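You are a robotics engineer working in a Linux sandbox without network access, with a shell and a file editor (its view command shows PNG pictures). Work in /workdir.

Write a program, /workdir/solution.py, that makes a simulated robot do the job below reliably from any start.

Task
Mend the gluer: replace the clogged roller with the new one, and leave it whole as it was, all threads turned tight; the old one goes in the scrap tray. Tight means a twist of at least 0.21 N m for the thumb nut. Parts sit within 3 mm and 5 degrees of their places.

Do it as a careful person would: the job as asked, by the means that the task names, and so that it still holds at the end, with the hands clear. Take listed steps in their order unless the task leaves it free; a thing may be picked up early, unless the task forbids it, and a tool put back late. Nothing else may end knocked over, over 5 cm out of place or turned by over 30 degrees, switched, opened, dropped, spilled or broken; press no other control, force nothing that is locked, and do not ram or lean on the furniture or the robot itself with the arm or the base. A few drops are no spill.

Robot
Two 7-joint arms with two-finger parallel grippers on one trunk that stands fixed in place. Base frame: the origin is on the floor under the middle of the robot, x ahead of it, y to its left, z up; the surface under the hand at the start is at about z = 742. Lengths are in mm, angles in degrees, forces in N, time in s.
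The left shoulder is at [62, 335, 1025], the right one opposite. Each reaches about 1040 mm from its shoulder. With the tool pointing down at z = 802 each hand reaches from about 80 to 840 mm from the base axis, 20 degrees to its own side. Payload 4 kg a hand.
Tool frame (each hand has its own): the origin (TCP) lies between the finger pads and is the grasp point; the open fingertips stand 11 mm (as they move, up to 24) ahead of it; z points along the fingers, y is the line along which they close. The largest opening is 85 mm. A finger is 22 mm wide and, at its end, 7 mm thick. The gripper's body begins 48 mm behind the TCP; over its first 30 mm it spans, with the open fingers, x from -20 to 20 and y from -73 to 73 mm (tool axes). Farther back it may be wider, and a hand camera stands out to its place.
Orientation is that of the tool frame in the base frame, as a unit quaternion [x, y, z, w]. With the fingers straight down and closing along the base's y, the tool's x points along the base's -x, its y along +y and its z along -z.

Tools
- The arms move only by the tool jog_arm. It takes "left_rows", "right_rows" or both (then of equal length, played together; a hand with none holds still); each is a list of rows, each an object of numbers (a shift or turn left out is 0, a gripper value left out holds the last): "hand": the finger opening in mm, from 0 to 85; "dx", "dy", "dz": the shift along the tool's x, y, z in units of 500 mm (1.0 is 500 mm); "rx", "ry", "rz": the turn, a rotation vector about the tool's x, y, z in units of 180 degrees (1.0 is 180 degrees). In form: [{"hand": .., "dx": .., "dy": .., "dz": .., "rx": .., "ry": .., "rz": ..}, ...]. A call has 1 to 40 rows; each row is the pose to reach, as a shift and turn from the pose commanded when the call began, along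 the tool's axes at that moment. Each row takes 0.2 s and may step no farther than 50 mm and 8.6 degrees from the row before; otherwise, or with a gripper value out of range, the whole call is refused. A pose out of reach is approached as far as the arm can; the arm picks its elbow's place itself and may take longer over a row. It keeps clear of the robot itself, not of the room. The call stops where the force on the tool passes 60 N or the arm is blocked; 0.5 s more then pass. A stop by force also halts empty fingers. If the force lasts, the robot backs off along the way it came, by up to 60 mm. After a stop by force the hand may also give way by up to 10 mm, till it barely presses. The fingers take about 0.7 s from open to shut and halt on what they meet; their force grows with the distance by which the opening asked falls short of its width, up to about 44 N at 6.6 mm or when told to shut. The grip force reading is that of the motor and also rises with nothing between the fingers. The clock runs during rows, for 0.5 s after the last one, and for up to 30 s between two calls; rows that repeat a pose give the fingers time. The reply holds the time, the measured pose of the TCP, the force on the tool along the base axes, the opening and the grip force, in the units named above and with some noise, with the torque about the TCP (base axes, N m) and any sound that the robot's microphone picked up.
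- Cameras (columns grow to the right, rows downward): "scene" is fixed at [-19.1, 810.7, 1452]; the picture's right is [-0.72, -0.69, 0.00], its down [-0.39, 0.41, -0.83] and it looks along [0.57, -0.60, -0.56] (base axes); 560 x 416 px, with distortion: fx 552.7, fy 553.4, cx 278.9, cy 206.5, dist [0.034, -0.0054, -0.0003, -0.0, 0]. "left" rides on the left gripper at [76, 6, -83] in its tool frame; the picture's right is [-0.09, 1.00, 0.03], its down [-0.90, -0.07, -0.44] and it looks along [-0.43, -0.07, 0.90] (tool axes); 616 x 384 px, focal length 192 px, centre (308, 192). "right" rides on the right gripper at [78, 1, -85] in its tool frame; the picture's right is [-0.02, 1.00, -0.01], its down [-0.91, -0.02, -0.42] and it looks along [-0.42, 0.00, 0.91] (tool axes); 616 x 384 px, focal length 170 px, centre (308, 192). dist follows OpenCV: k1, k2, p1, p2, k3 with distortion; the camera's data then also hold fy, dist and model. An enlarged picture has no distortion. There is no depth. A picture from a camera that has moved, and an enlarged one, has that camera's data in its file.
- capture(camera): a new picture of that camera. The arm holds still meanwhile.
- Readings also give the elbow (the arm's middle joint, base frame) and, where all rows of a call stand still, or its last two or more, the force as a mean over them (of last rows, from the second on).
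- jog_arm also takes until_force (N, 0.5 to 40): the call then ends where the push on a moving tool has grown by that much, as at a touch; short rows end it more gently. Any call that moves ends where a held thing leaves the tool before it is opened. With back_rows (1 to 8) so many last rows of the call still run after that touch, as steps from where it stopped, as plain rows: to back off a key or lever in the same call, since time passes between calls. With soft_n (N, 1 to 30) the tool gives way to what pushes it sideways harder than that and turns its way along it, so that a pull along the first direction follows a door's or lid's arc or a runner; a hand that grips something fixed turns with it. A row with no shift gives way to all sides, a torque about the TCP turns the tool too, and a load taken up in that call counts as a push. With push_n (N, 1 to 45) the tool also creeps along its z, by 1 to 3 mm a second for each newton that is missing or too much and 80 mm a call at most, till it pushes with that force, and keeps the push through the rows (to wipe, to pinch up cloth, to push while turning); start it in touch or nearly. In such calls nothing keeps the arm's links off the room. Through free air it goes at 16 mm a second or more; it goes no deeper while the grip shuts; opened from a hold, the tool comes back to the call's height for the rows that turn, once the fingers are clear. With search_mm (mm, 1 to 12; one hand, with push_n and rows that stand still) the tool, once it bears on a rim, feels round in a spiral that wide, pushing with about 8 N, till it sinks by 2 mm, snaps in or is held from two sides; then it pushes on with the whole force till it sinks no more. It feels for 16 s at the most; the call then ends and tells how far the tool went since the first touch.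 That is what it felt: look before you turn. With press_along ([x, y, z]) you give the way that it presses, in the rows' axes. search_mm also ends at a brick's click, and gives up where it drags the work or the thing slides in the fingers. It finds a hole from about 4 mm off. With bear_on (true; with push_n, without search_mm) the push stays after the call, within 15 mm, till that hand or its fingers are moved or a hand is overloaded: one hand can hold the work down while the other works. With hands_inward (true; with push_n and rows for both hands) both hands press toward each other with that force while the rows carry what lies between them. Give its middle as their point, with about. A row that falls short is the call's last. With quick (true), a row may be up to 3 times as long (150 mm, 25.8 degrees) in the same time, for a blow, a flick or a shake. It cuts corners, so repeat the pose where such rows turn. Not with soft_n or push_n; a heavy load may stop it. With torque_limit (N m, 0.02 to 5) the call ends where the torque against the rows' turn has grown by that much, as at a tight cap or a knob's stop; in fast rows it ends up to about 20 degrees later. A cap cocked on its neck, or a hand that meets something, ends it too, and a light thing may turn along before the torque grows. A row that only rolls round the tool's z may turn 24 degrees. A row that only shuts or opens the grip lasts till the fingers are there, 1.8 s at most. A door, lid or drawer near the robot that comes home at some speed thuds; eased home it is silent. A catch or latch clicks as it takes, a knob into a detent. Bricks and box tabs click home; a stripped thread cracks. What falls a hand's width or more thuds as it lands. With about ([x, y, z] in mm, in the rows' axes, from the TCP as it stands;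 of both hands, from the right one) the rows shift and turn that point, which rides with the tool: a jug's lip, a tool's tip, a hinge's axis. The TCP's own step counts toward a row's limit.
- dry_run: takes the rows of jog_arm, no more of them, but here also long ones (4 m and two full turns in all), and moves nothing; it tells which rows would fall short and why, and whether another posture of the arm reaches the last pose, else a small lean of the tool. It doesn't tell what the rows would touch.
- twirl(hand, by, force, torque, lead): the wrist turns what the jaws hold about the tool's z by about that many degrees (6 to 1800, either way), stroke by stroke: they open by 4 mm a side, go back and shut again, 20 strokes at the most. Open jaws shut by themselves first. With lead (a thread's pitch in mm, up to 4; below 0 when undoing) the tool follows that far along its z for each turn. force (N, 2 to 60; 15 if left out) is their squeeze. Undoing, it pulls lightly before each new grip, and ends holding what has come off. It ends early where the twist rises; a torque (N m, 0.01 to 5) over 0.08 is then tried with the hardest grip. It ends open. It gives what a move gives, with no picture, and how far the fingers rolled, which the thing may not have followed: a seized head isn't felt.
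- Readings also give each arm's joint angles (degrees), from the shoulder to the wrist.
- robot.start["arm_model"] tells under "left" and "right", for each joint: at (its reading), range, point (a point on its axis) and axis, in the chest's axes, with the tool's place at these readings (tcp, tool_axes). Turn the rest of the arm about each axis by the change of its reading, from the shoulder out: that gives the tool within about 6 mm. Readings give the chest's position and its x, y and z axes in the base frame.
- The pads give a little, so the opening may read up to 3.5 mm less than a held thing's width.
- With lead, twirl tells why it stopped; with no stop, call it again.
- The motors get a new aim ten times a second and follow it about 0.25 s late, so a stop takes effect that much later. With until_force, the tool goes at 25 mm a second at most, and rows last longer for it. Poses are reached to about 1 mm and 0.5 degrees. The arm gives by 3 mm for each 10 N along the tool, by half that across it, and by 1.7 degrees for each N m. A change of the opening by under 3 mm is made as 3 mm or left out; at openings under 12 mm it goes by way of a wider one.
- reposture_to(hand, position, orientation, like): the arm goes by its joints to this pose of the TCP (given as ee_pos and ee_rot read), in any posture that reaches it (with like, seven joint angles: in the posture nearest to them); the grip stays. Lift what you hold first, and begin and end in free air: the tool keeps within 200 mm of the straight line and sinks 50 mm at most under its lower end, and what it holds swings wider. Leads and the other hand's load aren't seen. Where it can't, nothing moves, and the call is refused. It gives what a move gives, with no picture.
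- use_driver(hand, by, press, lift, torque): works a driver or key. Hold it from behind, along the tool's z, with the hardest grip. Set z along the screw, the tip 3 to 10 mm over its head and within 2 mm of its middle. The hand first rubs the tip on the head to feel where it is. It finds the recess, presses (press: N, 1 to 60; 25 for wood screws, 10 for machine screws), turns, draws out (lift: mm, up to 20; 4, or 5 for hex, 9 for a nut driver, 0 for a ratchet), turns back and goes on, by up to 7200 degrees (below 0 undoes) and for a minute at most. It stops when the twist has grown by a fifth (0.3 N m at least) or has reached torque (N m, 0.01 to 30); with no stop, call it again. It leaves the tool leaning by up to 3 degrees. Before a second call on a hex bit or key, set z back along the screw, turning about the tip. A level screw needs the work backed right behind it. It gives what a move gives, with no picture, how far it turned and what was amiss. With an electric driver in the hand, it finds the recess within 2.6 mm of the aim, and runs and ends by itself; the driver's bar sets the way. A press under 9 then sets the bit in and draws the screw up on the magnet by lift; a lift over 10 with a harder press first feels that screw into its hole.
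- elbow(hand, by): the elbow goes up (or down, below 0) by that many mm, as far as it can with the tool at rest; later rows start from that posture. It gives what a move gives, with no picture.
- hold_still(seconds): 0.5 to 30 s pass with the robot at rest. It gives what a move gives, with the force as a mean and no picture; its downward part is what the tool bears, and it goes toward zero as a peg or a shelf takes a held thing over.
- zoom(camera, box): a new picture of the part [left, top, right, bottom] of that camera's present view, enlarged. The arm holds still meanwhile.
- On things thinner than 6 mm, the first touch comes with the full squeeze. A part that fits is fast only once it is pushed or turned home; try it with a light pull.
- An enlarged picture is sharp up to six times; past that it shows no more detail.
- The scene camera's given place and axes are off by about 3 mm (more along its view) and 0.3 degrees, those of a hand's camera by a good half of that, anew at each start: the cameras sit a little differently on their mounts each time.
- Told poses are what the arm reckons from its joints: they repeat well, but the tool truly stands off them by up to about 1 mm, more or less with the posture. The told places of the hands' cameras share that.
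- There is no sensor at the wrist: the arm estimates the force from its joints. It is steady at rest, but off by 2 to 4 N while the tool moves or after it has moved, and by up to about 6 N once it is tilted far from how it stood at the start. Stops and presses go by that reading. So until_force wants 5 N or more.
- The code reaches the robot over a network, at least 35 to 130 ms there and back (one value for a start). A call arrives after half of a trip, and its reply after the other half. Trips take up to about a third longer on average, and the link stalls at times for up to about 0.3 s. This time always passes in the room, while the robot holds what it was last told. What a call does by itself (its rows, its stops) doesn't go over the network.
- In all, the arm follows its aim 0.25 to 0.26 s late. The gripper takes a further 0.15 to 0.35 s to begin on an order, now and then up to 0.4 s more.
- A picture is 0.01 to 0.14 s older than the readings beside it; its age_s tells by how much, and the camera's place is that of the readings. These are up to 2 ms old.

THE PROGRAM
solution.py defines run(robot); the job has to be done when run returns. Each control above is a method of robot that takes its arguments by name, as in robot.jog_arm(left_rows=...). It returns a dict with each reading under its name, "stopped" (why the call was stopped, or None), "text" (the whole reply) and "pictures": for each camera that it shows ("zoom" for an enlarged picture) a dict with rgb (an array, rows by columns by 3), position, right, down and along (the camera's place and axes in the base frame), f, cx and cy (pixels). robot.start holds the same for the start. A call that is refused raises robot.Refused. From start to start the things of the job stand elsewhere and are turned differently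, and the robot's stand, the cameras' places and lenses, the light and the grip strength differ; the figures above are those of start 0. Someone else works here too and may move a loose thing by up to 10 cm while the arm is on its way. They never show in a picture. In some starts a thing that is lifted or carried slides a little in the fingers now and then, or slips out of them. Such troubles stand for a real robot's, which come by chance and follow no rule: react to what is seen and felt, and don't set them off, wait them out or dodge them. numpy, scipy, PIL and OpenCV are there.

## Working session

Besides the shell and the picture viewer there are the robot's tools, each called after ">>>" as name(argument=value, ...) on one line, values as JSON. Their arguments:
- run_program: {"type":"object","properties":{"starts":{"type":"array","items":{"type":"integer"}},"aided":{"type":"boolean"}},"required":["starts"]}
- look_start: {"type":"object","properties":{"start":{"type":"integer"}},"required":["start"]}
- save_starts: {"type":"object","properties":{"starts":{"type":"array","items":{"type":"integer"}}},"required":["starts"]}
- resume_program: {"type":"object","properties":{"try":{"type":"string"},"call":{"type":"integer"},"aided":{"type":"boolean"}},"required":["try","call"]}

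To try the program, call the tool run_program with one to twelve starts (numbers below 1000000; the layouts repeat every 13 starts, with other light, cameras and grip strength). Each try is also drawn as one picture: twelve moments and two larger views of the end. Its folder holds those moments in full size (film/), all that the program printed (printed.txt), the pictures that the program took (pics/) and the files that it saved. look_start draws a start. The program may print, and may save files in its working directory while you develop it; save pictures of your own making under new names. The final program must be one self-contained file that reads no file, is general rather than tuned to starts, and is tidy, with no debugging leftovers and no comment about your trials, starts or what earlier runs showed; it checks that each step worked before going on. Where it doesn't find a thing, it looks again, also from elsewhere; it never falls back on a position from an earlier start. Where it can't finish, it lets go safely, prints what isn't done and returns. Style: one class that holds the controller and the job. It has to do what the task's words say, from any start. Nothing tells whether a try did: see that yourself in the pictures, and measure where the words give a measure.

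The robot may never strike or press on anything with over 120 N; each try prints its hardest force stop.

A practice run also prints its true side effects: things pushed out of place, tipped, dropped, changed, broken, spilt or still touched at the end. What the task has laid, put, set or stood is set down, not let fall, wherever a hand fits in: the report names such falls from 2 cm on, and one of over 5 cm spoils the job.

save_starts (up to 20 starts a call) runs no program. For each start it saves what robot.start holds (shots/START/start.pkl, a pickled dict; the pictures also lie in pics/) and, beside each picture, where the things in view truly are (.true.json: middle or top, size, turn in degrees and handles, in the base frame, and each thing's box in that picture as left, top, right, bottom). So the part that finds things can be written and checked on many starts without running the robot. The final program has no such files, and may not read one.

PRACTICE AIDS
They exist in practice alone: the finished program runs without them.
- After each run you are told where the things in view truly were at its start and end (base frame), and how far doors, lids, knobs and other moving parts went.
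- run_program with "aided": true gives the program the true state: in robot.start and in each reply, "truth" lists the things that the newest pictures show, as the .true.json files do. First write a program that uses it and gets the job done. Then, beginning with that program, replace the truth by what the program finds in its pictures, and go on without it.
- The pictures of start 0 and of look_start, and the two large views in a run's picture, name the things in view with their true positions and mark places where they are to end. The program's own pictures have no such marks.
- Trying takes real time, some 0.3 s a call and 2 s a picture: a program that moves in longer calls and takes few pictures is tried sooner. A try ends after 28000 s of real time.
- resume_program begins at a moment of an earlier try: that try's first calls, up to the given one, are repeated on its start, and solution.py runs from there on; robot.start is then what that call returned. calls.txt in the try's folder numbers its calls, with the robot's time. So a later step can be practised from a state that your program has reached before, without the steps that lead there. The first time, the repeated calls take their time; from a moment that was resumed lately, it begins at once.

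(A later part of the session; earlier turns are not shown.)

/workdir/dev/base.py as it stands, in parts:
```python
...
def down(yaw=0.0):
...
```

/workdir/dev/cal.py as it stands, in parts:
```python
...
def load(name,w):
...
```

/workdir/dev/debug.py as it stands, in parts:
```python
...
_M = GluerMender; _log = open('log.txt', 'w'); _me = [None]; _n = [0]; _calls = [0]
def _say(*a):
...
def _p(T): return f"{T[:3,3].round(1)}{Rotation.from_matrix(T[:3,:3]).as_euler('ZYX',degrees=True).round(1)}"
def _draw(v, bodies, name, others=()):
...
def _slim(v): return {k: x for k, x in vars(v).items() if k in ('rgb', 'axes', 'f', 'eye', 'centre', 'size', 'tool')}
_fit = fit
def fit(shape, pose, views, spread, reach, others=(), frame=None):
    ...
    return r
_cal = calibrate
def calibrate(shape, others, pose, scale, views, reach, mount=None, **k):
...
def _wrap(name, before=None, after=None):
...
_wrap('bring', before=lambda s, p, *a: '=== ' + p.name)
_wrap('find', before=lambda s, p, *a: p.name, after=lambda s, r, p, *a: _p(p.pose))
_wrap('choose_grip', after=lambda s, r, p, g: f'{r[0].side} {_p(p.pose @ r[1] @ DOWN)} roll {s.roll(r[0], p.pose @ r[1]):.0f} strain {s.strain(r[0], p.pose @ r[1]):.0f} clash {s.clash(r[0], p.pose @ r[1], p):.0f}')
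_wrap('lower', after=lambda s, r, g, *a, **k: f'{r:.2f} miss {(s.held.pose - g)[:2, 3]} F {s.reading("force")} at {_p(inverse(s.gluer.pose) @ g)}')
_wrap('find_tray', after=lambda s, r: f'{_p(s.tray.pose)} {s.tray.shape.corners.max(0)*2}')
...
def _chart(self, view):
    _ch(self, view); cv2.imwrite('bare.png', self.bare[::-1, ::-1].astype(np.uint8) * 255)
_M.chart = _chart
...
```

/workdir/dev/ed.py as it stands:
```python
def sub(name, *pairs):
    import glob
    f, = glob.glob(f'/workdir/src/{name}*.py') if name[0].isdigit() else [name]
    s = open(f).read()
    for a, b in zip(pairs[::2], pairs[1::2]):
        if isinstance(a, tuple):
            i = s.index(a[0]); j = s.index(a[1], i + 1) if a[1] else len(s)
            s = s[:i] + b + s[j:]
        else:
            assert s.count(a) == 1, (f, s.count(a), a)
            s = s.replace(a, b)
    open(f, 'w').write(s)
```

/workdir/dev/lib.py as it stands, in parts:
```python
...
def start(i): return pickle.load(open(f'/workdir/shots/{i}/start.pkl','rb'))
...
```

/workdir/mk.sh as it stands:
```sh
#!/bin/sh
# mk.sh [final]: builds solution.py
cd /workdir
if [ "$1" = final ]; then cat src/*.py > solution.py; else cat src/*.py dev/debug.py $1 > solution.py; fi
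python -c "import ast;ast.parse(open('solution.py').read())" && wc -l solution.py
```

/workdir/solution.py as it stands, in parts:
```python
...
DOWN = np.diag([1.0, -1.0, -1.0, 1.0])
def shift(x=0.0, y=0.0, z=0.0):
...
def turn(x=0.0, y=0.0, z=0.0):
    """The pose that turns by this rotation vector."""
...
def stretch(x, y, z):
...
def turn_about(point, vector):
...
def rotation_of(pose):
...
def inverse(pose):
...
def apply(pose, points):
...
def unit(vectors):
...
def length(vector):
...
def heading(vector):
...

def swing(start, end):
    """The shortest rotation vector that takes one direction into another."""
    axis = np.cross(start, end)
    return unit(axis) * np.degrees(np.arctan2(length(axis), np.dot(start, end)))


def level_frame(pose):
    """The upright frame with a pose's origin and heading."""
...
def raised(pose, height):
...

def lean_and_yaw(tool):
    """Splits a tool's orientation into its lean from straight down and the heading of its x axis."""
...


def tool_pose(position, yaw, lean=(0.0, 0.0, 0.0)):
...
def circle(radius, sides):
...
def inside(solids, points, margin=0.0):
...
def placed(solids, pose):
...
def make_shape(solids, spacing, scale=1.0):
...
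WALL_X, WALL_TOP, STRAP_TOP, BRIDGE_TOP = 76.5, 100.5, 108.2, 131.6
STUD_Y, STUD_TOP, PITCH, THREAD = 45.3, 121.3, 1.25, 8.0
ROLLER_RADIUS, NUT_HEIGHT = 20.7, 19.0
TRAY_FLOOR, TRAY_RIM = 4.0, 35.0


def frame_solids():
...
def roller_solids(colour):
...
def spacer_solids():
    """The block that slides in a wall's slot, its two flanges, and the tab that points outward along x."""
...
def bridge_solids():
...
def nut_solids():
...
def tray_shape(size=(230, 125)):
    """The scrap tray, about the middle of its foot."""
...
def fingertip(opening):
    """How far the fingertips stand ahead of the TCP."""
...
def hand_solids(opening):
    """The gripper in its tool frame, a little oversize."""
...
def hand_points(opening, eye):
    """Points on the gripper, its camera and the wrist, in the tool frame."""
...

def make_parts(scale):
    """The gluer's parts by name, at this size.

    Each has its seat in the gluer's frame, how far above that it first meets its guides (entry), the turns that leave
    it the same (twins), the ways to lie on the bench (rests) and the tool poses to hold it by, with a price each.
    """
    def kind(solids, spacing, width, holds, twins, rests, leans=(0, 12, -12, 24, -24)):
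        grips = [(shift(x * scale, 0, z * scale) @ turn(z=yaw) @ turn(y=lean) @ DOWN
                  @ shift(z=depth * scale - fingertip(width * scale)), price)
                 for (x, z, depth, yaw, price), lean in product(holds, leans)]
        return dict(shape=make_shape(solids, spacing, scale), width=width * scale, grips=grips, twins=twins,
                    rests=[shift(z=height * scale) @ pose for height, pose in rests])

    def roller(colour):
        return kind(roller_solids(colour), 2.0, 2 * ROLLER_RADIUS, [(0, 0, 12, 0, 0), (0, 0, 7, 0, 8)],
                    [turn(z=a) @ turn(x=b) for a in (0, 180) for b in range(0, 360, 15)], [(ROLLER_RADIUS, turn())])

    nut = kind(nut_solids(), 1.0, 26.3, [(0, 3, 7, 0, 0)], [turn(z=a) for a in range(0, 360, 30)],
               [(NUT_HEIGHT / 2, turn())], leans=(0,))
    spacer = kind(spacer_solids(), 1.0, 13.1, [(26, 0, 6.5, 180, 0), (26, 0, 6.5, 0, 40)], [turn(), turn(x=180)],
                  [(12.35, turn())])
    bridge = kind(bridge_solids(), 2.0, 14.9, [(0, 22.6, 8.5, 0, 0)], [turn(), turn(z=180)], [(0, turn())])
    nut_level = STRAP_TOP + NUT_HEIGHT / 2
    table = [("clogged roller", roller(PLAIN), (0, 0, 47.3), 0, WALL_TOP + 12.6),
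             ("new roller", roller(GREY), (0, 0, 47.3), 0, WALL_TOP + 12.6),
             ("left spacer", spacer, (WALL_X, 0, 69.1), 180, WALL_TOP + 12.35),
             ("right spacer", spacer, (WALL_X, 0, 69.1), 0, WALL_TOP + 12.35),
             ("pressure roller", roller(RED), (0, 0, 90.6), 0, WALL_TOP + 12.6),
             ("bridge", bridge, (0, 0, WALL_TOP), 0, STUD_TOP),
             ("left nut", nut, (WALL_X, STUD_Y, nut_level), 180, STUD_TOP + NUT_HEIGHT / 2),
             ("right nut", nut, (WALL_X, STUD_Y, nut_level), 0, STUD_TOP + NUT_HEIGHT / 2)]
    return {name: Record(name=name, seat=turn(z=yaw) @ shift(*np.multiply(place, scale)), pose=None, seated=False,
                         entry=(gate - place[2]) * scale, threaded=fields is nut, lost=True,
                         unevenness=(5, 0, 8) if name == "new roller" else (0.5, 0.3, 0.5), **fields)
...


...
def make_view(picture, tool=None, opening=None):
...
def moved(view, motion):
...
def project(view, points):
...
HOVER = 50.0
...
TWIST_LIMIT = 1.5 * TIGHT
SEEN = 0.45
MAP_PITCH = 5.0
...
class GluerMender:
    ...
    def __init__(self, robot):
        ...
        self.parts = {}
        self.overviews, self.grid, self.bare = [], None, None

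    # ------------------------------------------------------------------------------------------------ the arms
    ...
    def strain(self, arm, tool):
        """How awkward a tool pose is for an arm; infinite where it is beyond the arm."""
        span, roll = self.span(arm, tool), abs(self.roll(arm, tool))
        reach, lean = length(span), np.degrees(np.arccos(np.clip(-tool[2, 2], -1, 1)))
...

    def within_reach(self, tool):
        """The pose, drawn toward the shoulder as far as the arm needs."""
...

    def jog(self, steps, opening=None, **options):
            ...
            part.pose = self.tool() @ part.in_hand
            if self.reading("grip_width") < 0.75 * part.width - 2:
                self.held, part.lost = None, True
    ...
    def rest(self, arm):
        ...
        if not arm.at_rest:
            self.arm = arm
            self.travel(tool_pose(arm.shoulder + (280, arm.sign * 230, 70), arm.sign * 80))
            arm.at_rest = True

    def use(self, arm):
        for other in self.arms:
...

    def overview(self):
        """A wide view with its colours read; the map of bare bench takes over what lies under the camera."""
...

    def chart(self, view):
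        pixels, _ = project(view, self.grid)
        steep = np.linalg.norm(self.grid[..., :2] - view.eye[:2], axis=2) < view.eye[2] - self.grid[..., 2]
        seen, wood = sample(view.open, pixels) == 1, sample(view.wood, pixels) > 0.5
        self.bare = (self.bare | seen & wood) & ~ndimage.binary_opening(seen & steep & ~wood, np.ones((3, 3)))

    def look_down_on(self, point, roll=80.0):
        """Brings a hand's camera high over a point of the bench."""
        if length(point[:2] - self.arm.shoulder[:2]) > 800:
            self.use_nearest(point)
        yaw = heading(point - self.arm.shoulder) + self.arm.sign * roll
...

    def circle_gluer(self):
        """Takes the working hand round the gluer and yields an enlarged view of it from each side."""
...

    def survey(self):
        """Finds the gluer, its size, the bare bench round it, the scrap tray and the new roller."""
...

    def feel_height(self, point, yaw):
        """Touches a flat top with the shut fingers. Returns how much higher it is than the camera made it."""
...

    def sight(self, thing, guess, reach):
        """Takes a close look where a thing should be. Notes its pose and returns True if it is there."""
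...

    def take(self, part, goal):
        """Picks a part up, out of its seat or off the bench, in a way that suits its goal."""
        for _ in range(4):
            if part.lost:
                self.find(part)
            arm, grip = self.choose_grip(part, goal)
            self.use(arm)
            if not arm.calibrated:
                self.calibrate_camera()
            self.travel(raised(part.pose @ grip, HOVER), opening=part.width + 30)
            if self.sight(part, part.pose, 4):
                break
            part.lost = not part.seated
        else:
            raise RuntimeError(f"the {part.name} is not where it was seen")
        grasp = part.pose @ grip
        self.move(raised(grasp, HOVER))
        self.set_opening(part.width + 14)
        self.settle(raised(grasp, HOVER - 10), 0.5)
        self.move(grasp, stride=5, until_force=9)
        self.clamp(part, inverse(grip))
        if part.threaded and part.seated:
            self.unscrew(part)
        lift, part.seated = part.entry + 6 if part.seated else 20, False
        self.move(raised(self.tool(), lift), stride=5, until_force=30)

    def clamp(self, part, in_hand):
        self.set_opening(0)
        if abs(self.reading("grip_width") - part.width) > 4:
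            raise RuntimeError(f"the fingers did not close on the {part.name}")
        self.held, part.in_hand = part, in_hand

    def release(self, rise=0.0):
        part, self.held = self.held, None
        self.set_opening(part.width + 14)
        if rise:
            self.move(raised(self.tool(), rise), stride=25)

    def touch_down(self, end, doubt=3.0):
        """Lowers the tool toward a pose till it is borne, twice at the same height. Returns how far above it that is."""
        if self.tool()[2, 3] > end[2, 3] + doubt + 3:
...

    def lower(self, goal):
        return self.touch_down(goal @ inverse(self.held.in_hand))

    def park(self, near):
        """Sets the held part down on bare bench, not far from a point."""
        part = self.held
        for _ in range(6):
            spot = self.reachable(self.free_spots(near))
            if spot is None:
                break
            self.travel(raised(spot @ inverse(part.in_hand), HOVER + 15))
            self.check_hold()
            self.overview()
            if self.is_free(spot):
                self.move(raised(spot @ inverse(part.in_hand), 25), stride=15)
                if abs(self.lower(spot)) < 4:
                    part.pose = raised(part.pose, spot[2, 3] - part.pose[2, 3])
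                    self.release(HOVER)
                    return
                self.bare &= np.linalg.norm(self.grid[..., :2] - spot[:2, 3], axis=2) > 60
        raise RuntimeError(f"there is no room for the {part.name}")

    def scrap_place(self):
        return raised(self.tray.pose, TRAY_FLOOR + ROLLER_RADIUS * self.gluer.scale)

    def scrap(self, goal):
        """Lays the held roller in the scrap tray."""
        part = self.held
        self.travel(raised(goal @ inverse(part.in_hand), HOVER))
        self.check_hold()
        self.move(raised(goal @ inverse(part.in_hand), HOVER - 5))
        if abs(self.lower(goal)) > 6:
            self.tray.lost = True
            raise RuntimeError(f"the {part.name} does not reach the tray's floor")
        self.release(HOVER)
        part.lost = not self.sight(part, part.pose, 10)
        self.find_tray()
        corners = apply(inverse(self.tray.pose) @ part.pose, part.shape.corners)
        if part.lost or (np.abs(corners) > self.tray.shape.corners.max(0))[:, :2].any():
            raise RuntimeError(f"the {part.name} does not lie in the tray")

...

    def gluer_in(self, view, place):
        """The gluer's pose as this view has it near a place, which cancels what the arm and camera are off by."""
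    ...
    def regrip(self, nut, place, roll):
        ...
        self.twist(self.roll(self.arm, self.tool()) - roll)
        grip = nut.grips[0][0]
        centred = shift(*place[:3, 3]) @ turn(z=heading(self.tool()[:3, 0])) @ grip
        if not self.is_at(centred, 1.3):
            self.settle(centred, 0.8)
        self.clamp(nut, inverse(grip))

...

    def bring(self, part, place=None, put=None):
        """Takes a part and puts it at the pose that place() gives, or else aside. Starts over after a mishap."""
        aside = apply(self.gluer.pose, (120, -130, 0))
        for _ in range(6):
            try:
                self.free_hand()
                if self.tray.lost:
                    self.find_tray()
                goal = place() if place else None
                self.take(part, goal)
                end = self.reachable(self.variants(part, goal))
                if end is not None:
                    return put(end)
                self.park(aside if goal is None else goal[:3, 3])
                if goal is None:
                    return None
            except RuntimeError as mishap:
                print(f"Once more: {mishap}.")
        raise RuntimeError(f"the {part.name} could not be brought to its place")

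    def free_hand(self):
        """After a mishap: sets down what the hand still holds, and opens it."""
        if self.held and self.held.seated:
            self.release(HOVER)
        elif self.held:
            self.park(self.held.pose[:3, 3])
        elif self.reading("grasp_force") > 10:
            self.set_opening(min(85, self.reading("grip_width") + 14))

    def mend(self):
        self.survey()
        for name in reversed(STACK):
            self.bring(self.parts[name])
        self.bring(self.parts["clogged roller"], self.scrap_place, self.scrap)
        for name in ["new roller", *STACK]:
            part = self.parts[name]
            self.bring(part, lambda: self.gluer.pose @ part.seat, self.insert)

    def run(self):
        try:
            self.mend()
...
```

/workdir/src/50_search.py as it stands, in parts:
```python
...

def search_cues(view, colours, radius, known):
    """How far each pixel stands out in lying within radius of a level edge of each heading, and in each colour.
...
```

```bash
cd /workdir && python - <<'E'
exec(open('/workdir/dev/lib.py').read())
s=start(0)
for side in ('left','right'):
    m=s['arm_model'][side]; print(side,m['range'],m['at'])
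class R: start=s
M=GluerMender(R)
for a in M.arms: print(a.shoulder,a.upper,a.fore,a.hand)
for i in range(40):
    for c in ('scene','left','right'):
        for t in json.load(open(f'/workdir/shots/{i}/pics/000_{c}.true.json'))['things']:
            if t['name']=='leaflet' and 'centre' in t and i<13 and c=='scene': print(i,t['size'],t['centre'])
E
```

```text
left [[-175.0, 175.0], [-126.0, 126.0], [-175.0, 175.0], [2.0, 145.0], [-175.0, 175.0], [-117.0, 117.0], [-175.0, 175.0]] [25.24, 16.37, 56.02, 86.53, -13.48, 84.27, -148.89]
right [[-175.0, 175.0], [-126.0, 126.0], [-175.0, 175.0], [2.0, 145.0], [-175.0, 175.0], [-117.0, 117.0], [-175.0, 175.0]] [40.04, 15.56, -3.2, 78.51, 0.87, 86.04, 136.86]
[  62.47  334.99 1024.8 ] 420.8045745949062 314.37495129224277 309.5002584813137
[  63.53 -334.01 1024.8 ] 420.7185876568802 314.32037795854086 309.5002100160838
0 [393.0, 180.0, 248.0] [739.0, 380.0, 866.0]
3 [395.0, 181.0, 249.0] [790.0, 377.0, 867.0]
4 [424.0, 194.0, 268.0] [849.0, 356.0, 865.0]
7 [434.0, 199.0, 274.0] [866.0, 651.0, 878.0]
```

```bash
cd /workdir && cp -r src /tmp/src_bak && python - <<'E'
import sys; sys.path.insert(0,'dev')
from ed import sub
sub('10', '''def lean_and_yaw(tool):''', '''def backed(tool, distance):
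    """The tool pose moved up as steeply as the plane of its fingers allows."""
    return shift(*distance * unit((0, 0, 1) - tool[2, 1] * tool[:3, 1])) @ tool


def lean_and_yaw(tool):''',
'''def swing(start, end):
    """The shortest rotation vector that takes one direction into another."""
    axis = np.cross(start, end)
    return unit(axis) * np.degrees(np.arctan2(length(axis), np.dot(start, end)))
''','''def arc(cosine):
    return float(np.degrees(np.arccos(min(1.0, max(-1.0, cosine)))))


def swing(start, end):
    """The shortest rotation vector that takes one direction into another."""
    return unit(np.cross(start, end)) * arc(start @ end)
''')
sub('30', 'TRAY_FLOOR, TRAY_RIM = 4.0, 35.0', 'TRAY_FLOOR, TRAY_RIM = 4.0, 35.0\nMAKESHIFT = 100',
('def make_parts(scale):', '    nut_level ='), '''def make_parts(scale):
    """The gluer's parts by name, at this size.

    Each has its seat in the gluer's frame, how far above that it first meets its guides (entry), the turns that leave
    it the same (twins), the ways to lie on the bench, the right one first (rests), further ways to lie propped on
    something (tilts), and its grips. Grips that cost MAKESHIFT only serve to move it or turn it over.
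    """
    def kind(solids, spacing, twins, rests, tips, holds):
        grips = [Record(pose=shift(x * scale, 0, z * scale) @ turn(z=yaw) @ turn(y=lean) @ DOWN
                        @ shift(z=depth * scale - fingertip(width * scale)), width=width * scale, price=price)
                 for width, (x, z), depth, yaws, leans, price in holds for yaw, lean in product(yaws, leans)]
        rests = [shift(z=height * scale) @ pose for height, pose in rests]
        tilts = rests + [turn(y=angle) @ turn(z=tip) for tip, angle in product(tips, (18, 40))]
        return dict(shape=make_shape(solids, spacing, scale), twins=twins, rests=rests, tilts=tilts, grips=grips)

    def roller(colour):
        return kind(roller_solids(colour), 2.0, [turn(z=a) @ turn(x=b) for a in (0, 180) for b in range(0, 360, 15)],
                    [(ROLLER_RADIUS, turn())], [0],
                    [(2 * ROLLER_RADIUS, (0, 0), depth, [0], slight, price) for depth, price in ((12, 0), (7, 8))])

    slight, steep = (0, 12, -12, 24, -24), range(-54, 55, 18)
    nut = kind(nut_solids(), 1.0, [turn(z=a) for a in range(0, 360, 15)],
               [(NUT_HEIGHT / 2, turn()), (13.2, turn(y=90)), (NUT_HEIGHT / 2, turn(y=180))], [0],
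               [(26.3, (0, 3), 7, [0], [0], 0), (26.3, (0, 0), 1.5, [0], range(0, 360, 18), MAKESHIFT)])
    spacer = kind(spacer_solids(), 1.0, [turn(), turn(x=180)],
                  [(12.35, turn()), (10.2, turn(y=-90)), (14.1, turn(x=90)), (16.7, turn(y=20) @ turn(x=90)),
                   (30.9, turn(y=90))], [0, 90, 180],
                  [(13.1, (26, 0), 6.5, [180], slight, 0), (13.1, (26, 0), 6.5, [0], slight, 40),
                   (13.1, (23, 0), 2, [0, 180], steep, MAKESHIFT), (28.2, (0, 0), 2, [0, 180], steep, MAKESHIFT),
                   (41.1, (10.35, 0), 2, [90, -90], steep, MAKESHIFT)])
    bridge = kind(bridge_solids(), 2.0, [turn(), turn(z=180)], [(0, turn())], [0, 55, 90, 125],
                  [(14.9, (0, 22.6), 8.5, [0], slight, 0)])
''',
('    return {name: Record(name=name', None), '''    return {name: Record(name=name, seat=turn(z=yaw) @ shift(*np.multiply(place, scale)), threaded=fields is nut,
                         entry=(gate - place[2]) * scale, pose=None, lost=True, seated=False, flat=True, **fields)
            for name, fields, place, yaw, gate in table}


''')
sub('50', '''def search_cues(view''', '''def colour_match(shape, pose, view, others):
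    """How much of what the view shows of a shape has the right colour."""
    points = apply(pose, shape.faces[:, :3])
    seen = in_sight(view, points, [(shape, pose), *others])
    pixels = project(view, points[seen])[0].astype(int)
    return np.mean([view.cues[colour][y, x] for (x, y), colour in zip(pixels, shape.faces[seen, 6])] or 0)


def search_cues(view''')
sub('60', 'SEEN = 0.45', 'SEEN, SURE = 0.45, 0.52',
'''        self.overviews, self.grid, self.bare = [], None, None
''', '''        self.overviews, self.map = [], None
        self.mishaps, self.random = 0, np.random.default_rng(0)
''',
('        span, roll = self.span(arm, tool), abs', '    def within_reach'), '''        span, lean = self.span(arm, tool), arc(-tool[2, 2])
        reach = length(span)
        spare = arm.upper + arm.fore - reach
        if spare < 8 or reach < 290 or lean > 62:
            return np.inf
        dip = arc((arm.fore ** 2 + reach ** 2 - arm.upper ** 2) / (2 * arm.fore * reach))
        bend = arc(apply(turn(*dip * unit(np.cross(span, DOWN[:3, 2]))), span / reach) @ tool[:3, 2])
        roll = abs(self.roll(arm, tool))
        if bend > 112 or roll + lean / 2 > 160:
            return np.inf
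        return lean + 0.5 * max(0, 45 - spare) + 0.03 * roll + 0.4 * max(0, roll - 115)

''',
'< 0.75 * part.width - 2', '< 0.75 * part.grip.width - 2',
'''        self.arm = arm

    def use_nearest''', '''        self.arm = arm
        if not (arm.calibrated or self.gluer.lost):
            self.calibrate_camera()

    def use_nearest''')

sub('70', ('    def overview(self):', '    def circle_gluer'), '''    def chart(self, view):
        """Reads a wide view's colours; the map of bare bench takes over what lies under its camera."""
        grid = self.map.grid
        read_colours(view, grid, self.bodies())
        pixels, _ = project(view, grid)
        steep = np.linalg.norm(grid[..., :2] - view.eye[:2], axis=2) < view.eye[2] - grid[..., 2]
        seen, wood = sample(view.unknown, pixels) == 1, sample(view.wood, pixels) > 0.5
        self.map.bare = (self.map.bare | wood) & ~ndimage.binary_opening(seen & steep & ~wood, np.ones((3, 3)))

''',
('    def survey(self):', '    def feel_height'), '''    def find_gluer(self):
        """Finds the gluer's pose and size, and with them its parts."""
        fitted = [(part.shape, part.seat) for name, part in make_parts(1.0).items() if name != "new roller"]
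        solids = frame_solids() + [solid for shape, seat in fitted for solid in placed(shape.solids, seat)]
        whole, usual, middle = make_shape(solids, 4.0), make_shape(solids, 4.0, 1.05), self.gluer.pose[:3, 3]
        pictures, bench = self.robot.start["pictures"], grid_around(middle, 260, 6.0)
        self.overviews = [make_view(pictures[arm.side], arm.tool, 85) for arm in self.arms]
        for sideways in (0, 300, -300, 0):
            views = [read_colours(view, bench) for view in (make_view(pictures["scene"]), *self.overviews)]
            guess = search(usual, [turn()], views, middle, 600, 8.0, 1)[0]
            self.gluer.pose, close_ups = guess, []
            self.use_nearest(apply(guess, (-120, 0, 0)))
            for view in self.circle_gluer():
                close_ups.append(view)
                self.overviews.append(self.look())
            pose, scale, _, support = max((calibrate(whole, [], guess, size, self.overviews[-4:], 16) for size in
                                           (0.96, 1.05, 1.14)), key=lambda result: result[3])
            pose, scale, mount, support = calibrate(make_shape(frame_solids(), 2.5), fitted, pose, scale, close_ups, 5,
                                                    self.arm.mount)
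            if support > SURE:
                break
            self.overviews += [self.look() for _ in self.fly_over(middle + (0, sideways, 0))]
        else:
            raise RuntimeError("the gluer is not to be seen")
        error = self.feel_height(apply(pose, (0, 0, BRIDGE_TOP * scale)), heading(pose[:3, 0]))
        pose, self.arm.mount, self.arm.calibrated = raised(pose, error), raised(mount, -error), True
        self.gluer = Record(shape=make_shape(frame_solids(), 2.0, scale), pose=pose, scale=scale, lost=False)
        self.parts = make_parts(scale)
        for name in ["clogged roller", *STACK]:
            part = self.parts[name]
            part.pose, part.seated, part.lost = pose @ part.seat, True, False

    def survey(self):
        """Maps the bare bench round the gluer, and finds the new roller and the scrap tray."""
        pose, roller = self.gluer.pose, self.parts["new roller"]
        edge = bench_edge(self.overviews, pose, self.bodies())
        frame = pose @ shift(-560, edge) @ stretch(MAP_PITCH, MAP_PITCH, 1)
        cells = np.indices((int(1120 / MAP_PITCH), int((150 - edge) / MAP_PITCH), 1))[..., 0].transpose(1, 2, 0)
        self.map = Record(frame=frame, grid=apply(frame, cells), bare=np.zeros(cells.shape[:2], bool))
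        for view in self.overviews:
            self.chart(view)
        self.tray.pose, _ = red_oblong(self.overviews, pose[:3, 3], 600)
        self.find_tray()
        roller.pose = search(roller.shape, [turn()], self.overviews, apply(pose, (0, -250, 0)), 500, 6.0, 1,
                             self.bodies())[0]
        self.find(roller)

''',
('    def sight(self', None), '''    def fit_part(self, part, guess, views, reach, flat):
        turning = np.degrees(reach / np.abs(part.shape.corners).max()) / 2
        spread = [reach / 2, reach / 2, *((0.5, 0.3, 0.5) if flat else (reach / 2, turning, turning)), turning]
        return fit(part.shape, guess, views, spread, reach, self.bodies(part))

    def sight(self, part, reach=4.0):
        """Takes a close look where a part should be. Notes its pose and returns True if it is there."""
        view = self.look(apply(part.pose, part.shape.corners), reach + 5)
        pose, support = self.fit_part(part, part.pose, [view], reach, part.flat)
        if support > SEEN:
            part.pose = pose
        return support > SEEN

    def fly_over(self, point, roll=0.0):
        """Takes a hand's camera to two stations high over a point, and yields at each."""
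        if length(point[:2] - self.arm.shoulder[:2]) > 740:
            self.use_nearest(point)
        above = tool_pose((*point[:2], self.gluer.pose[2, 3] + 325), heading(point - self.arm.shoulder) + roll)
        stations = [self.within_reach(above @ shift(-30, aside)) for aside in (80, -80)]
        for station in sorted(stations, key=lambda pose: length((pose - self.tool())[:3, 3])):
            self.travel(station, opening=85)
            yield

    def look_down_on(self, point, radius, roll):
        return [read_colours(self.look([point], radius), self.map.grid, self.bodies())
                for _ in self.fly_over(point, roll)]

    def foot(self, pose):
        return np.r_[pose[:2, 3], self.gluer.pose[2, 3]]

    def places_to_look(self, thing):
        """Yields points and rolls of the hand: a lost thing's last place from several sides, then the whole bench."""
        thing.lost = True
        for roll in (0, 70, -70):
            yield self.foot(thing.pose), roll
        around = apply(self.gluer.pose, list(product((-440, -150, 150, 440), (-70, 190), [0])))
        for point in sorted(around, key=lambda point: length(point - thing.pose[:3, 3])):
            yield point, 0

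    def find_tray(self):
        for centre, roll in self.places_to_look(self.tray):
            self.tray.pose, size = red_oblong(self.look_down_on(centre, 260, roll), centre, 260)
            if 205 < size[0] < 275 and 100 < size[1] < 155 and length(self.tray.pose[:3, 3] - centre) < 60:
                self.tray.shape, self.tray.lost = tray_shape(size), False
                return
        raise RuntimeError("the scrap tray is not to be seen")

    def sightings(self, part, point, radius, roll):
        """Looks for a part round a point. Returns the poses that it may have there, the likeliest first."""
        extent, known, seat = np.abs(part.shape.corners).max(), self.bodies(), self.gluer.pose @ part.seat
        views = self.look_down_on(point, radius + extent, roll)
        pitch, centre = max(extent / 18, radius / 80), self.foot(shift(*point))
        guesses = search(part.shape, part.tilts, views, centre, radius, pitch, 10, known)
        found = []
        for guess in (seat, raised(seat, THREAD * self.gluer.scale * part.threaded), *guesses):
            for flat in (True, False):
                pose, support = self.fit_part(part, guess, views, 2 + 2 * pitch, flat)
                core = apply(pose, part.shape.corners.mean(0, keepdims=True))
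                if not any(inside(shape.solids, apply(inverse(place), core)).any() for shape, place in known):
                    merit = support + 0.05 * flat + 0.2 * colour_match(part.shape, pose, views[0], known)
                    found.append(Record(pose=pose, support=support, flat=flat, merit=merit))
        return sorted(found, key=lambda sighting: -sighting.merit)

    def find(self, part):
        """Searches for a part from above, and makes sure of the likeliest places by a closer look."""
        for centre, roll in self.places_to_look(part):
            rough = self.sightings(part, centre, 180, roll)
            for _ in range(2):
                if not rough or rough[0].support < 0.35:
                    break
                point = rough[0].pose[:3, 3]
                for best in self.sightings(part, point, 25, roll)[:1]:
                    if best.support > SURE:
                        off = inverse(self.gluer.pose @ part.seat) @ best.pose
                        part.pose, part.flat, part.lost = best.pose, best.flat, False
                        part.seated = length(off[:2, 3]) < 4 and -3 < off[2, 3] < part.entry - 2
                        return
                rough = [sighting for sighting in rough if length(sighting.pose[:3, 3] - point) > 25]
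        raise RuntimeError(f"the {part.name} is not to be seen")

    def check_hold(self):
        """Measures how the held part lies in the fingers and how far it has slid; infinite if it can't be made out.

        Returns the view, which also shows what is below the part.
        """
        part, lens = self.held, moved(self.arm.lens, self.tool())
        lens.screens = [(Record(solids=hand_solids(part.grip.width)), self.tool())]
        view = self.look(np.vstack([outline(part.shape, part.pose, lens)[0], part.pose[:3, 3]]), 22)
        tool = self.tool()
        pose, support = fit(part.shape, part.pose, [view], [0.6, 0.4, 0.3, 0.3, 0.4, 0.5], 2, frame=tool)
        slides = [shift(x, 0, z) for x, z in product((0, -5, 5), (0, 5, 10, 15))]
        swings = [turn_about((0, 0, 15), (0, angle, 0)) @ slide for angle, slide in product((-24, -12, 12, 24), slides)]
        for moves in (slides, swings):
            slid, better = max((fit(part.shape, tool @ move @ part.in_hand, [view], [2, 0.4, 2, 0.3, 3, 0.5], 4,
                                    frame=tool @ move) for move in moves), key=lambda result: result[1])
            if better > support + 0.04:
                pose, support = slid, better
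            if support > SURE:
                break
        part.slide = np.inf
        if support > SEEN:
            part.pose, part.in_hand = pose, inverse(tool) @ pose
            part.slide = length((part.in_hand - inverse(part.grip.pose))[:3, 3])
        return view

''')
E
cat > src/80_plan.py <<'E'
    # ------------------------------------------------------------------------------------------------ planning

    def clash(self, arm, tool, part, width):
        """The price of the open hand's coming near known things, or into room that no view has shown empty."""
        points = apply(tool, hand_points(width + 14, tuple(arm.lens.eye)))
        price = 0.0
        for shape, pose in self.bodies(part):
            local = apply(inverse(pose), points)
            local = local[((local > shape.corners.min(0) - 4) & (local < shape.corners.max(0) + 4)).all(1)]
            if len(local):
                price += 10 * inside(shape.solids, local, 4).any() + 40 * np.sqrt(inside(shape.solids, local).sum())
        local = apply(inverse(self.gluer.pose), points)
        unknown = (local[:, 2] > 60) & (np.abs(local[:, :2]).max(1) > 160)
        for view in self.overviews:
            unknown &= sample(view.wood, project(view, points[None])[0])[0] < 0.5
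        return price + 30 * unknown.mean() + 100 * max(0, -local[:, 2].min())

    def cheapest(self, part, options):
        """Of rows of price, arm, grip and poses of the part: the one that costs least with strain and clashes.

        After mishaps the prices are blurred, so that other ways get their turn.
        """
        priced = []
        for price, arm, grip, poses in options:
            for tool in (pose @ grip.pose for pose in reversed(poses) if price < np.inf):
                price += max(self.strain(arm, tool), self.strain(arm, raised(tool, HOVER)))
            priced.append(Record(price=price + 15 * self.mishaps * self.random.random(), arm=arm, grip=grip, poses=poses))
        least, best = np.inf, None
        for option in sorted(priced, key=lambda option: option.price)[:300]:
            if option.price >= least:
                break
            price = option.price + sum(self.clash(option.arm, pose @ option.grip.pose, part, option.grip.width)
                                       for pose in option.poses)
            if price < least:
                least, best = price, option
        return best

    @staticmethod
    def best_rest(arm, part, grip):
        """The rank and pose of the best way to lie in which a part that is held so can be set down."""
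        points = apply(grip.pose, hand_points(grip.width + 14, tuple(arm.lens.eye)))
        poses = [min((rest @ twin for twin in part.twins), key=lambda pose: pose[2] @ grip.pose[:, 2])
                 for rest in part.rests]
        return next(((rank, pose) for rank, pose in enumerate(poses)
                     if pose[2] @ grip.pose[:, 2] < -0.5 and apply(pose, points)[:, 2].min() > -2), (9, poses[0]))

    def choose_grip(self, part, goal):
        """The arm and grip to take a part by: one that fits the goal, or else one to set it down the right way up."""
        options, ends = [], self.variants(part, goal)
        for arm, model in product(self.arms, part.grips):
            price = model.price + 15 * (arm is not self.arm) + 25 * (not arm.calibrated)
            detour = 300 + 300 * self.best_rest(arm, part, model)[0]
            for twin in part.twins if model.price < MAKESHIFT or not part.seated else []:
                grip = Record(pose=twin @ model.pose, width=model.width, price=model.price)
                if self.strain(arm, part.pose @ grip.pose) < np.inf:
                    options.append((price + detour, arm, grip, [part.pose]))
                    options += [(price + extra, arm, grip, [part.pose, end]) for end, extra in ends
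                                if grip.price < MAKESHIFT and end[2] @ grip.pose[:, 2] < -0.8]
        choice = self.cheapest(part, options)
        if choice is None:
            raise RuntimeError(f"the {part.name} is out of reach")
        return choice.arm, choice.grip

    @staticmethod
    def variants(part, goal):
        """The poses that are as good as the goal; turning a part end for end has a small price."""
        return [] if goal is None else [(goal @ twin, 5 * (twin[0, 0] < 0)) for twin in part.twins]

    def present_grip(self):
        return Record(pose=inverse(self.held.in_hand), width=self.held.grip.width)

    def reachable(self, goals):
        """Of pairs of pose and price for the held part, the best that its arm can bring it to; or None."""
        grip = self.present_grip()
        choice = self.cheapest(self.held, [(price, self.arm, grip, [pose]) for pose, price in goals])
        return choice and choice.poses[0]

    def clearance(self, lying):
        """Over the map: how far the held part, lying so, and the fingers would be from all that isn't bare bench."""
        part, grip, free, to_cells = self.held, self.present_grip(), self.map.bare * np.uint8(1), inverse(self.map.frame)
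        for shape, pose in self.bodies(part):
            fill_hull(free, apply(to_cells @ pose, shape.corners)[:, 1::-1], 0)
        room = ndimage.distance_transform_edt(np.pad(free, 1))[1:-1, 1:-1] * MAP_PITCH
        fingers = apply(grip.pose, list(product((-12, 12), (-grip.width / 2 - 18, grip.width / 2 + 18), (0, 20))))
        footprint = np.zeros((61, 61), np.uint8)
        fill_hull(footprint, (np.vstack([part.shape.corners, fingers]) @ (to_cells @ lying)[1::-1, :3].T) + 30, 1)
        return cv2.erode(room, footprint)

    def free_spots(self, near):
        """Poses on the near side of the bench for the held part, priced by want of room and distance from a point."""
        grid, grip = self.map.grid, self.present_grip()
        _, lying = self.best_rest(self.arm, self.held, grip)
        reach = np.linalg.norm(grid[..., :2] - self.arm.shoulder[:2], axis=2)
        remoteness = 0.1 * np.linalg.norm(grid[..., :2] - near[:2], axis=2) + np.maximum(0, abs(reach - 480) - 190)
        remoteness += 0.3 * np.maximum(0, 90 - MAP_PITCH * np.arange(grid.shape[1]))
        remoteness[apply(inverse(self.gluer.pose), grid)[..., 1] > 30] = np.inf
        spots = []
        for yaw in heading(self.gluer.pose[:3, 0]) - heading((lying @ grip.pose)[:3, 0]) + np.arange(0, 360, 45):
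            clearance = self.clearance(turn(z=yaw) @ lying)
            price = np.where(clearance > 12, remoteness + np.maximum(0, 32 - clearance), np.inf)
            best = np.argwhere((price == ndimage.minimum_filter(price, 5)) & (price < np.inf))
            best = np.vstack([best, 8 * np.argwhere(price[::8, ::8] < np.inf)])
            spots += [(shift(*grid[i, j]) @ turn(z=yaw) @ lying, price[i, j]) for i, j in best]
        return spots

    def is_free(self, spot):
        cell = apply(inverse(self.map.frame), spot[:3, 3])[:2].round().astype(int)
        return self.clearance(spot)[tuple(cell)] > 0

E
python - <<'E'
import sys; sys.path.insert(0,'/workdir/dev')
from ed import sub
sub('90', ('    def take(self', '    def touch_down'), '''    def take(self, part, goal):
        """Picks a part up, out of its seat or off the bench, in a way that suits its goal."""
        for _ in range(3):
            if part.lost:
                self.find(part)
            arm, part.grip = self.choose_grip(part, goal)
            self.use(arm)
            self.travel(backed(part.pose @ part.grip.pose, HOVER), opening=part.grip.width + 30)
            if self.sight(part):
                break
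            part.lost = not part.seated
        else:
            raise RuntimeError(f"the {part.name} is not where it was seen")
        grasp = part.pose @ part.grip.pose
        self.move(backed(grasp, HOVER))
        self.set_opening(part.grip.width + 14)
        self.settle(backed(grasp, HOVER - 10), 0.5)
        self.move(grasp, stride=5, until_force=9)
        self.clamp(part)
        if part.threaded and part.seated:
            self.unscrew(part)
        lift, part.seated = part.entry + 6 if part.seated else 20, False
        self.move(raised(self.tool(), lift), stride=5, until_force=30)

    def clamp(self, part):
        self.set_opening(0)
        if abs(self.reading("grip_width") - part.grip.width) > 4:
            self.set_opening(part.grip.width + 14)
            raise RuntimeError(f"the fingers did not close on the {part.name}")
        self.held, part.in_hand = part, inverse(part.grip.pose)

    def release(self, rise=0.0):
        part, self.held = self.held, None
        self.set_opening(part.grip.width + 14)
        if rise:
            self.move(backed(self.tool(), rise), stride=25)

    def carrying(self, pose, height=0.0):
        """The tool pose that has the held part so high over a pose."""
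        return raised(pose @ inverse(self.held.in_hand), height)

''',
('    def lower(self', '    def gluer_in'), '''    def lower(self, goal):
        return self.touch_down(self.carrying(goal))

    def set_down(self, spot):
        """Lowers the held part onto a level place and lets go, unless it isn't borne at the right height."""
        part = self.held
        above = self.lower(spot)
        if 4 < above < 25:
            self.check_hold()
            above = (part.pose - spot)[2, 3] if part.slide < np.inf else 0
        if abs(above) > 4:
            return False
        part.pose, part.flat = raised(part.pose, (spot - part.pose)[2, 3]), True
        self.release(HOVER)
        return True

    def park(self, near):
        """Sets the held part down on bare bench, not far from a point."""
        part = self.held
        for _ in range(6):
            spot = self.reachable(self.free_spots(near))
            if spot is None:
                break
            self.travel(self.carrying(spot, HOVER + 15))
            self.check_hold()
            self.chart(self.look())
            if self.is_free(spot):
                self.move(self.carrying(spot, 25), stride=15)
                if self.set_down(spot):
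                    return
                self.map.bare &= np.linalg.norm(self.map.grid[..., :2] - spot[:2, 3], axis=2) > 60
        raise RuntimeError(f"there is no room for the {part.name}")

    def scrap_place(self):
        return raised(self.tray.pose, TRAY_FLOOR + ROLLER_RADIUS * self.gluer.scale)

    def scrap(self, goal):
        """Lays the held roller in the scrap tray."""
        part = self.held
        self.travel(self.carrying(goal, HOVER + 10))
        self.check_hold()
        self.move(self.carrying(goal, HOVER))
        if not self.set_down(goal):
            self.tray.lost = True
            raise RuntimeError(f"the {part.name} does not reach the tray's floor")
        part.lost = not self.sight(part, 10)
        self.find_tray()
        if part.lost:
            self.find(part)
        if not self.in_tray(part):
            raise RuntimeError(f"the {part.name} does not lie in the tray")

    def in_tray(self, part):
        corners = np.abs(apply(inverse(self.tray.pose) @ part.pose, part.shape.corners))
        return (corners < [*self.tray.shape.corners.max(0)[:2], 2 * ROLLER_RADIUS * self.gluer.scale + 10]).all()

    def insert(self, goal):
        """Lowers the held part into its seat, lined up by sight and, where it catches, by feel."""
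        part = self.held
        seat = inverse(self.gluer.pose) @ goal
        floor = THREAD * self.gluer.scale * part.threaded
        self.travel(self.carrying(goal, part.entry + 22))
        for offset in [(0, 0), (0, 0), *0.9 * circle(1, 2), *1.8 * circle(1, 2), *1.2 * circle(1, 6)[[1, 2, 4, 5]]]:
            view = self.check_hold()
            if part.slide > 7:
                raise RuntimeError(f"the {part.name} has slid in the fingers")
            goal = self.gluer_in(view, goal) @ seat
            aim = shift(*self.tool()[:2, :2] @ offset) @ goal
            self.move(self.carrying(aim, part.entry + 10), until_force=15)
            self.settle(self.carrying(aim, part.entry + 2))
            if abs(self.lower(raised(aim, floor))) < 2.5:
                break
            self.move(self.carrying(goal, part.entry + 12), stride=5, until_force=30)
        else:
            raise RuntimeError(f"the {part.name} does not go into its seat")
        part.seated = part.flat = True
        if part.threaded:
            self.screw_down(part, goal)
        self.release(HOVER)
        part.pose = goal
        self.confirm_seat(part, seat)

''',
'self.sight(part, part.pose, 4)', 'self.sight(part)',
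'''        grip = nut.grips[0][0]
        centred = shift(*place[:3, 3]) @ turn(z=heading(self.tool()[:3, 0])) @ grip
''','''        nut.grip = nut.grips[0]
        centred = shift(*place[:3, 3]) @ turn(z=heading(self.tool()[:3, 0])) @ nut.grip.pose
''', 'self.clamp(nut, inverse(grip))', 'self.clamp(nut)',
('    def bring(self', None), '''    def bring(self, part, place=None, put=None):
        """Takes a part and puts it at the pose that place() gives, or else aside. Starts over after a mishap."""
        aside, self.mishaps = apply(self.gluer.pose, (170, -120, 0)), 0
        for _ in range(10):
            try:
                self.free_hand()
                if self.tray.lost:
                    self.find_tray()
                goal = place() if place else None
                self.take(part, goal)
                end = self.reachable(self.variants(part, goal)) if part.grip.price < MAKESHIFT else None
                if end is not None:
                    return put(end)
                self.park(aside if goal is None else goal[:3, 3])
                if goal is None:
                    return None
            except RuntimeError as mishap:
                print(f"Once more: {mishap}.")
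                self.mishaps += 1
        raise RuntimeError(f"the {part.name} could not be brought to its place")

    def free_hand(self):
        """After a mishap: sets down what the hand still holds."""
        if self.held and self.held.seated:
            self.release(HOVER)
        elif self.held:
            self.park(self.held.pose[:3, 3])

    def mend(self):
        self.find_gluer()
        self.survey()
        for name in reversed(STACK):
            self.bring(self.parts[name])
        self.bring(self.parts["clogged roller"], self.scrap_place, self.scrap)
        for name in ["new roller", *STACK]:
            part = self.parts[name]
            self.bring(part, lambda: self.gluer.pose @ part.seat, self.insert)

    def run(self):
        try:
            self.mend()
        except RuntimeError as failure:
            print(f"Not finished: {failure}.")
        for arm in self.arms:
            self.rest(arm)


def run(robot):
    GluerMender(robot).run()
''')
sub('/workdir/dev/debug.py', ('_fit = fit', '_cal = calibrate'), '''def _keep(who, thing, view, pose, result, note=''):
    m = _me[0]; _n[0] += 1; name = getattr(thing, 'name', 'gluer')
    f = m.tool() if who == 'hold' else level_frame(pose)
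    d = np.r_[f[:3, :3].T @ (result - pose)[:3, 3], f[:3, :3].T @ rotation_of(result @ inverse(pose))]
    _say(f'  f{_n[0]} {who} {name} {note} d', d.round(1))
    cv2.imwrite(f'f{_n[0]:03d}.jpg', _draw(view, [(thing.shape, result)], f'{who} {name} {note}', m.bodies(thing)))
    _pickle.dump(dict(view=_slim(view), w=float(m.reading('grip_width')), name=name, pose=pose, result=result, scale=m.gluer.scale, who=who, poses=_poses()), open(f'f{_n[0]:03d}.pkl', 'wb'))
def _poses():
    m = _me[0]
    return {getattr(t, 'name', 'gluer' if t is m.gluer else 'tray'): t.pose for t in [m.gluer, m.tray, *m.parts.values()] if not t.lost}
_fit = fit; _fits = []
def fit(shape, pose, views, *a, **k):
    r = _fit(shape, pose, views, *a, **k); _fits.append((views, pose, r)); return r
_sight = _M.sight
def _s(self, part, *a):
    _fits.clear(); r = _sight(self, part, *a); v, p, q = _fits[0]; _keep('sight', part, v[0], p, q[0], '%.2f' % q[1]); return r
_M.sight = _s
_gi = _M.gluer_in
def _s(self, *a):
    _fits.clear(); r = _gi(self, *a); v, p, q = _fits[0]; _keep('seat', self.gluer, v[0], p, q[0], '%.2f' % q[1]); return r
_M.gluer_in = _s
_hold = _M.check_hold
def _s(self):
    _fits.clear(); v = _hold(self); _keep('hold', self.held, v, _fits[0][1], self.held.pose, '%.2f/%.2f slide %.1f' % (_fits[0][2][1], max(f[2][1] for f in _fits), self.held.slide)); return v
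_M.check_hold = _s
_sg = _M.sightings
def _s(self, part, point, radius, roll):
    _fits.clear(); t0 = _time.process_time(); r = _sg(self, part, point, radius, roll); views = _fits[0][0]; _n[0] += 1
    _say(f'  s{_n[0]} sightings {part.name} r{radius} {_time.process_time()-t0:.1f}s', *[f'{apply(inverse(self.gluer.pose), s.pose[:3,3]).round().astype(int)}{"F" if s.flat else ""} {s.support:.2f}/{s.merit:.2f}' for s in r[:4]])
    cv2.imwrite(f's{_n[0]:03d}.jpg', np.hstack([_draw(v, [(part.shape, s.pose) for s in r[:1]], f'{part.name} {r[0].support if r else 0:.2f}', self.bodies()) for v in views]))
    _pickle.dump(dict(views=[_slim(v) for v in views], name=part.name, point=point, radius=radius, scale=self.gluer.scale, poses=_poses(), truth=self.state.get('truth'), grid=self.map.grid), open(f's{_n[0]:03d}.pkl', 'wb'))
    return r
_M.sightings = _s
''',
("_wrap('choose_grip'", "_wrap('lower'"), '''_wrap('choose_grip', after=lambda s, r, p, g: f'{r[0].side} {_p(p.pose @ r[1].pose @ DOWN)} w {r[1].width:.0f} price {r[1].price} roll {s.roll(r[0], p.pose @ r[1].pose):.0f} strain {s.strain(r[0], p.pose @ r[1].pose):.0f} clash {s.clash(r[0], p.pose @ r[1].pose, p, r[1].width):.0f}')
''', 'self.bare[::-1, ::-1]', 'self.map.bare.T[::-1]',
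"after=lambda s, r, p, *a: _p(p.pose))", "after=lambda s, r, p, *a: f'{_p(p.pose)} flat {p.flat} seated {p.seated}')")
E
cd /workdir && cp solution.py /tmp/solution_015.py && ./mk.sh && python -m pyflakes solution.py 2>&1 | head; cat > dev/x3.py <<'E'
def _mend(self):
    self.find_gluer(); self.survey()
    self.bring(self.parts['new roller'])
_M.mend = _mend
E
./mk.sh dev/x3.py
```

```text
1615 solution.py
python3.13: No module named pyflakes
1619 solution.py
```

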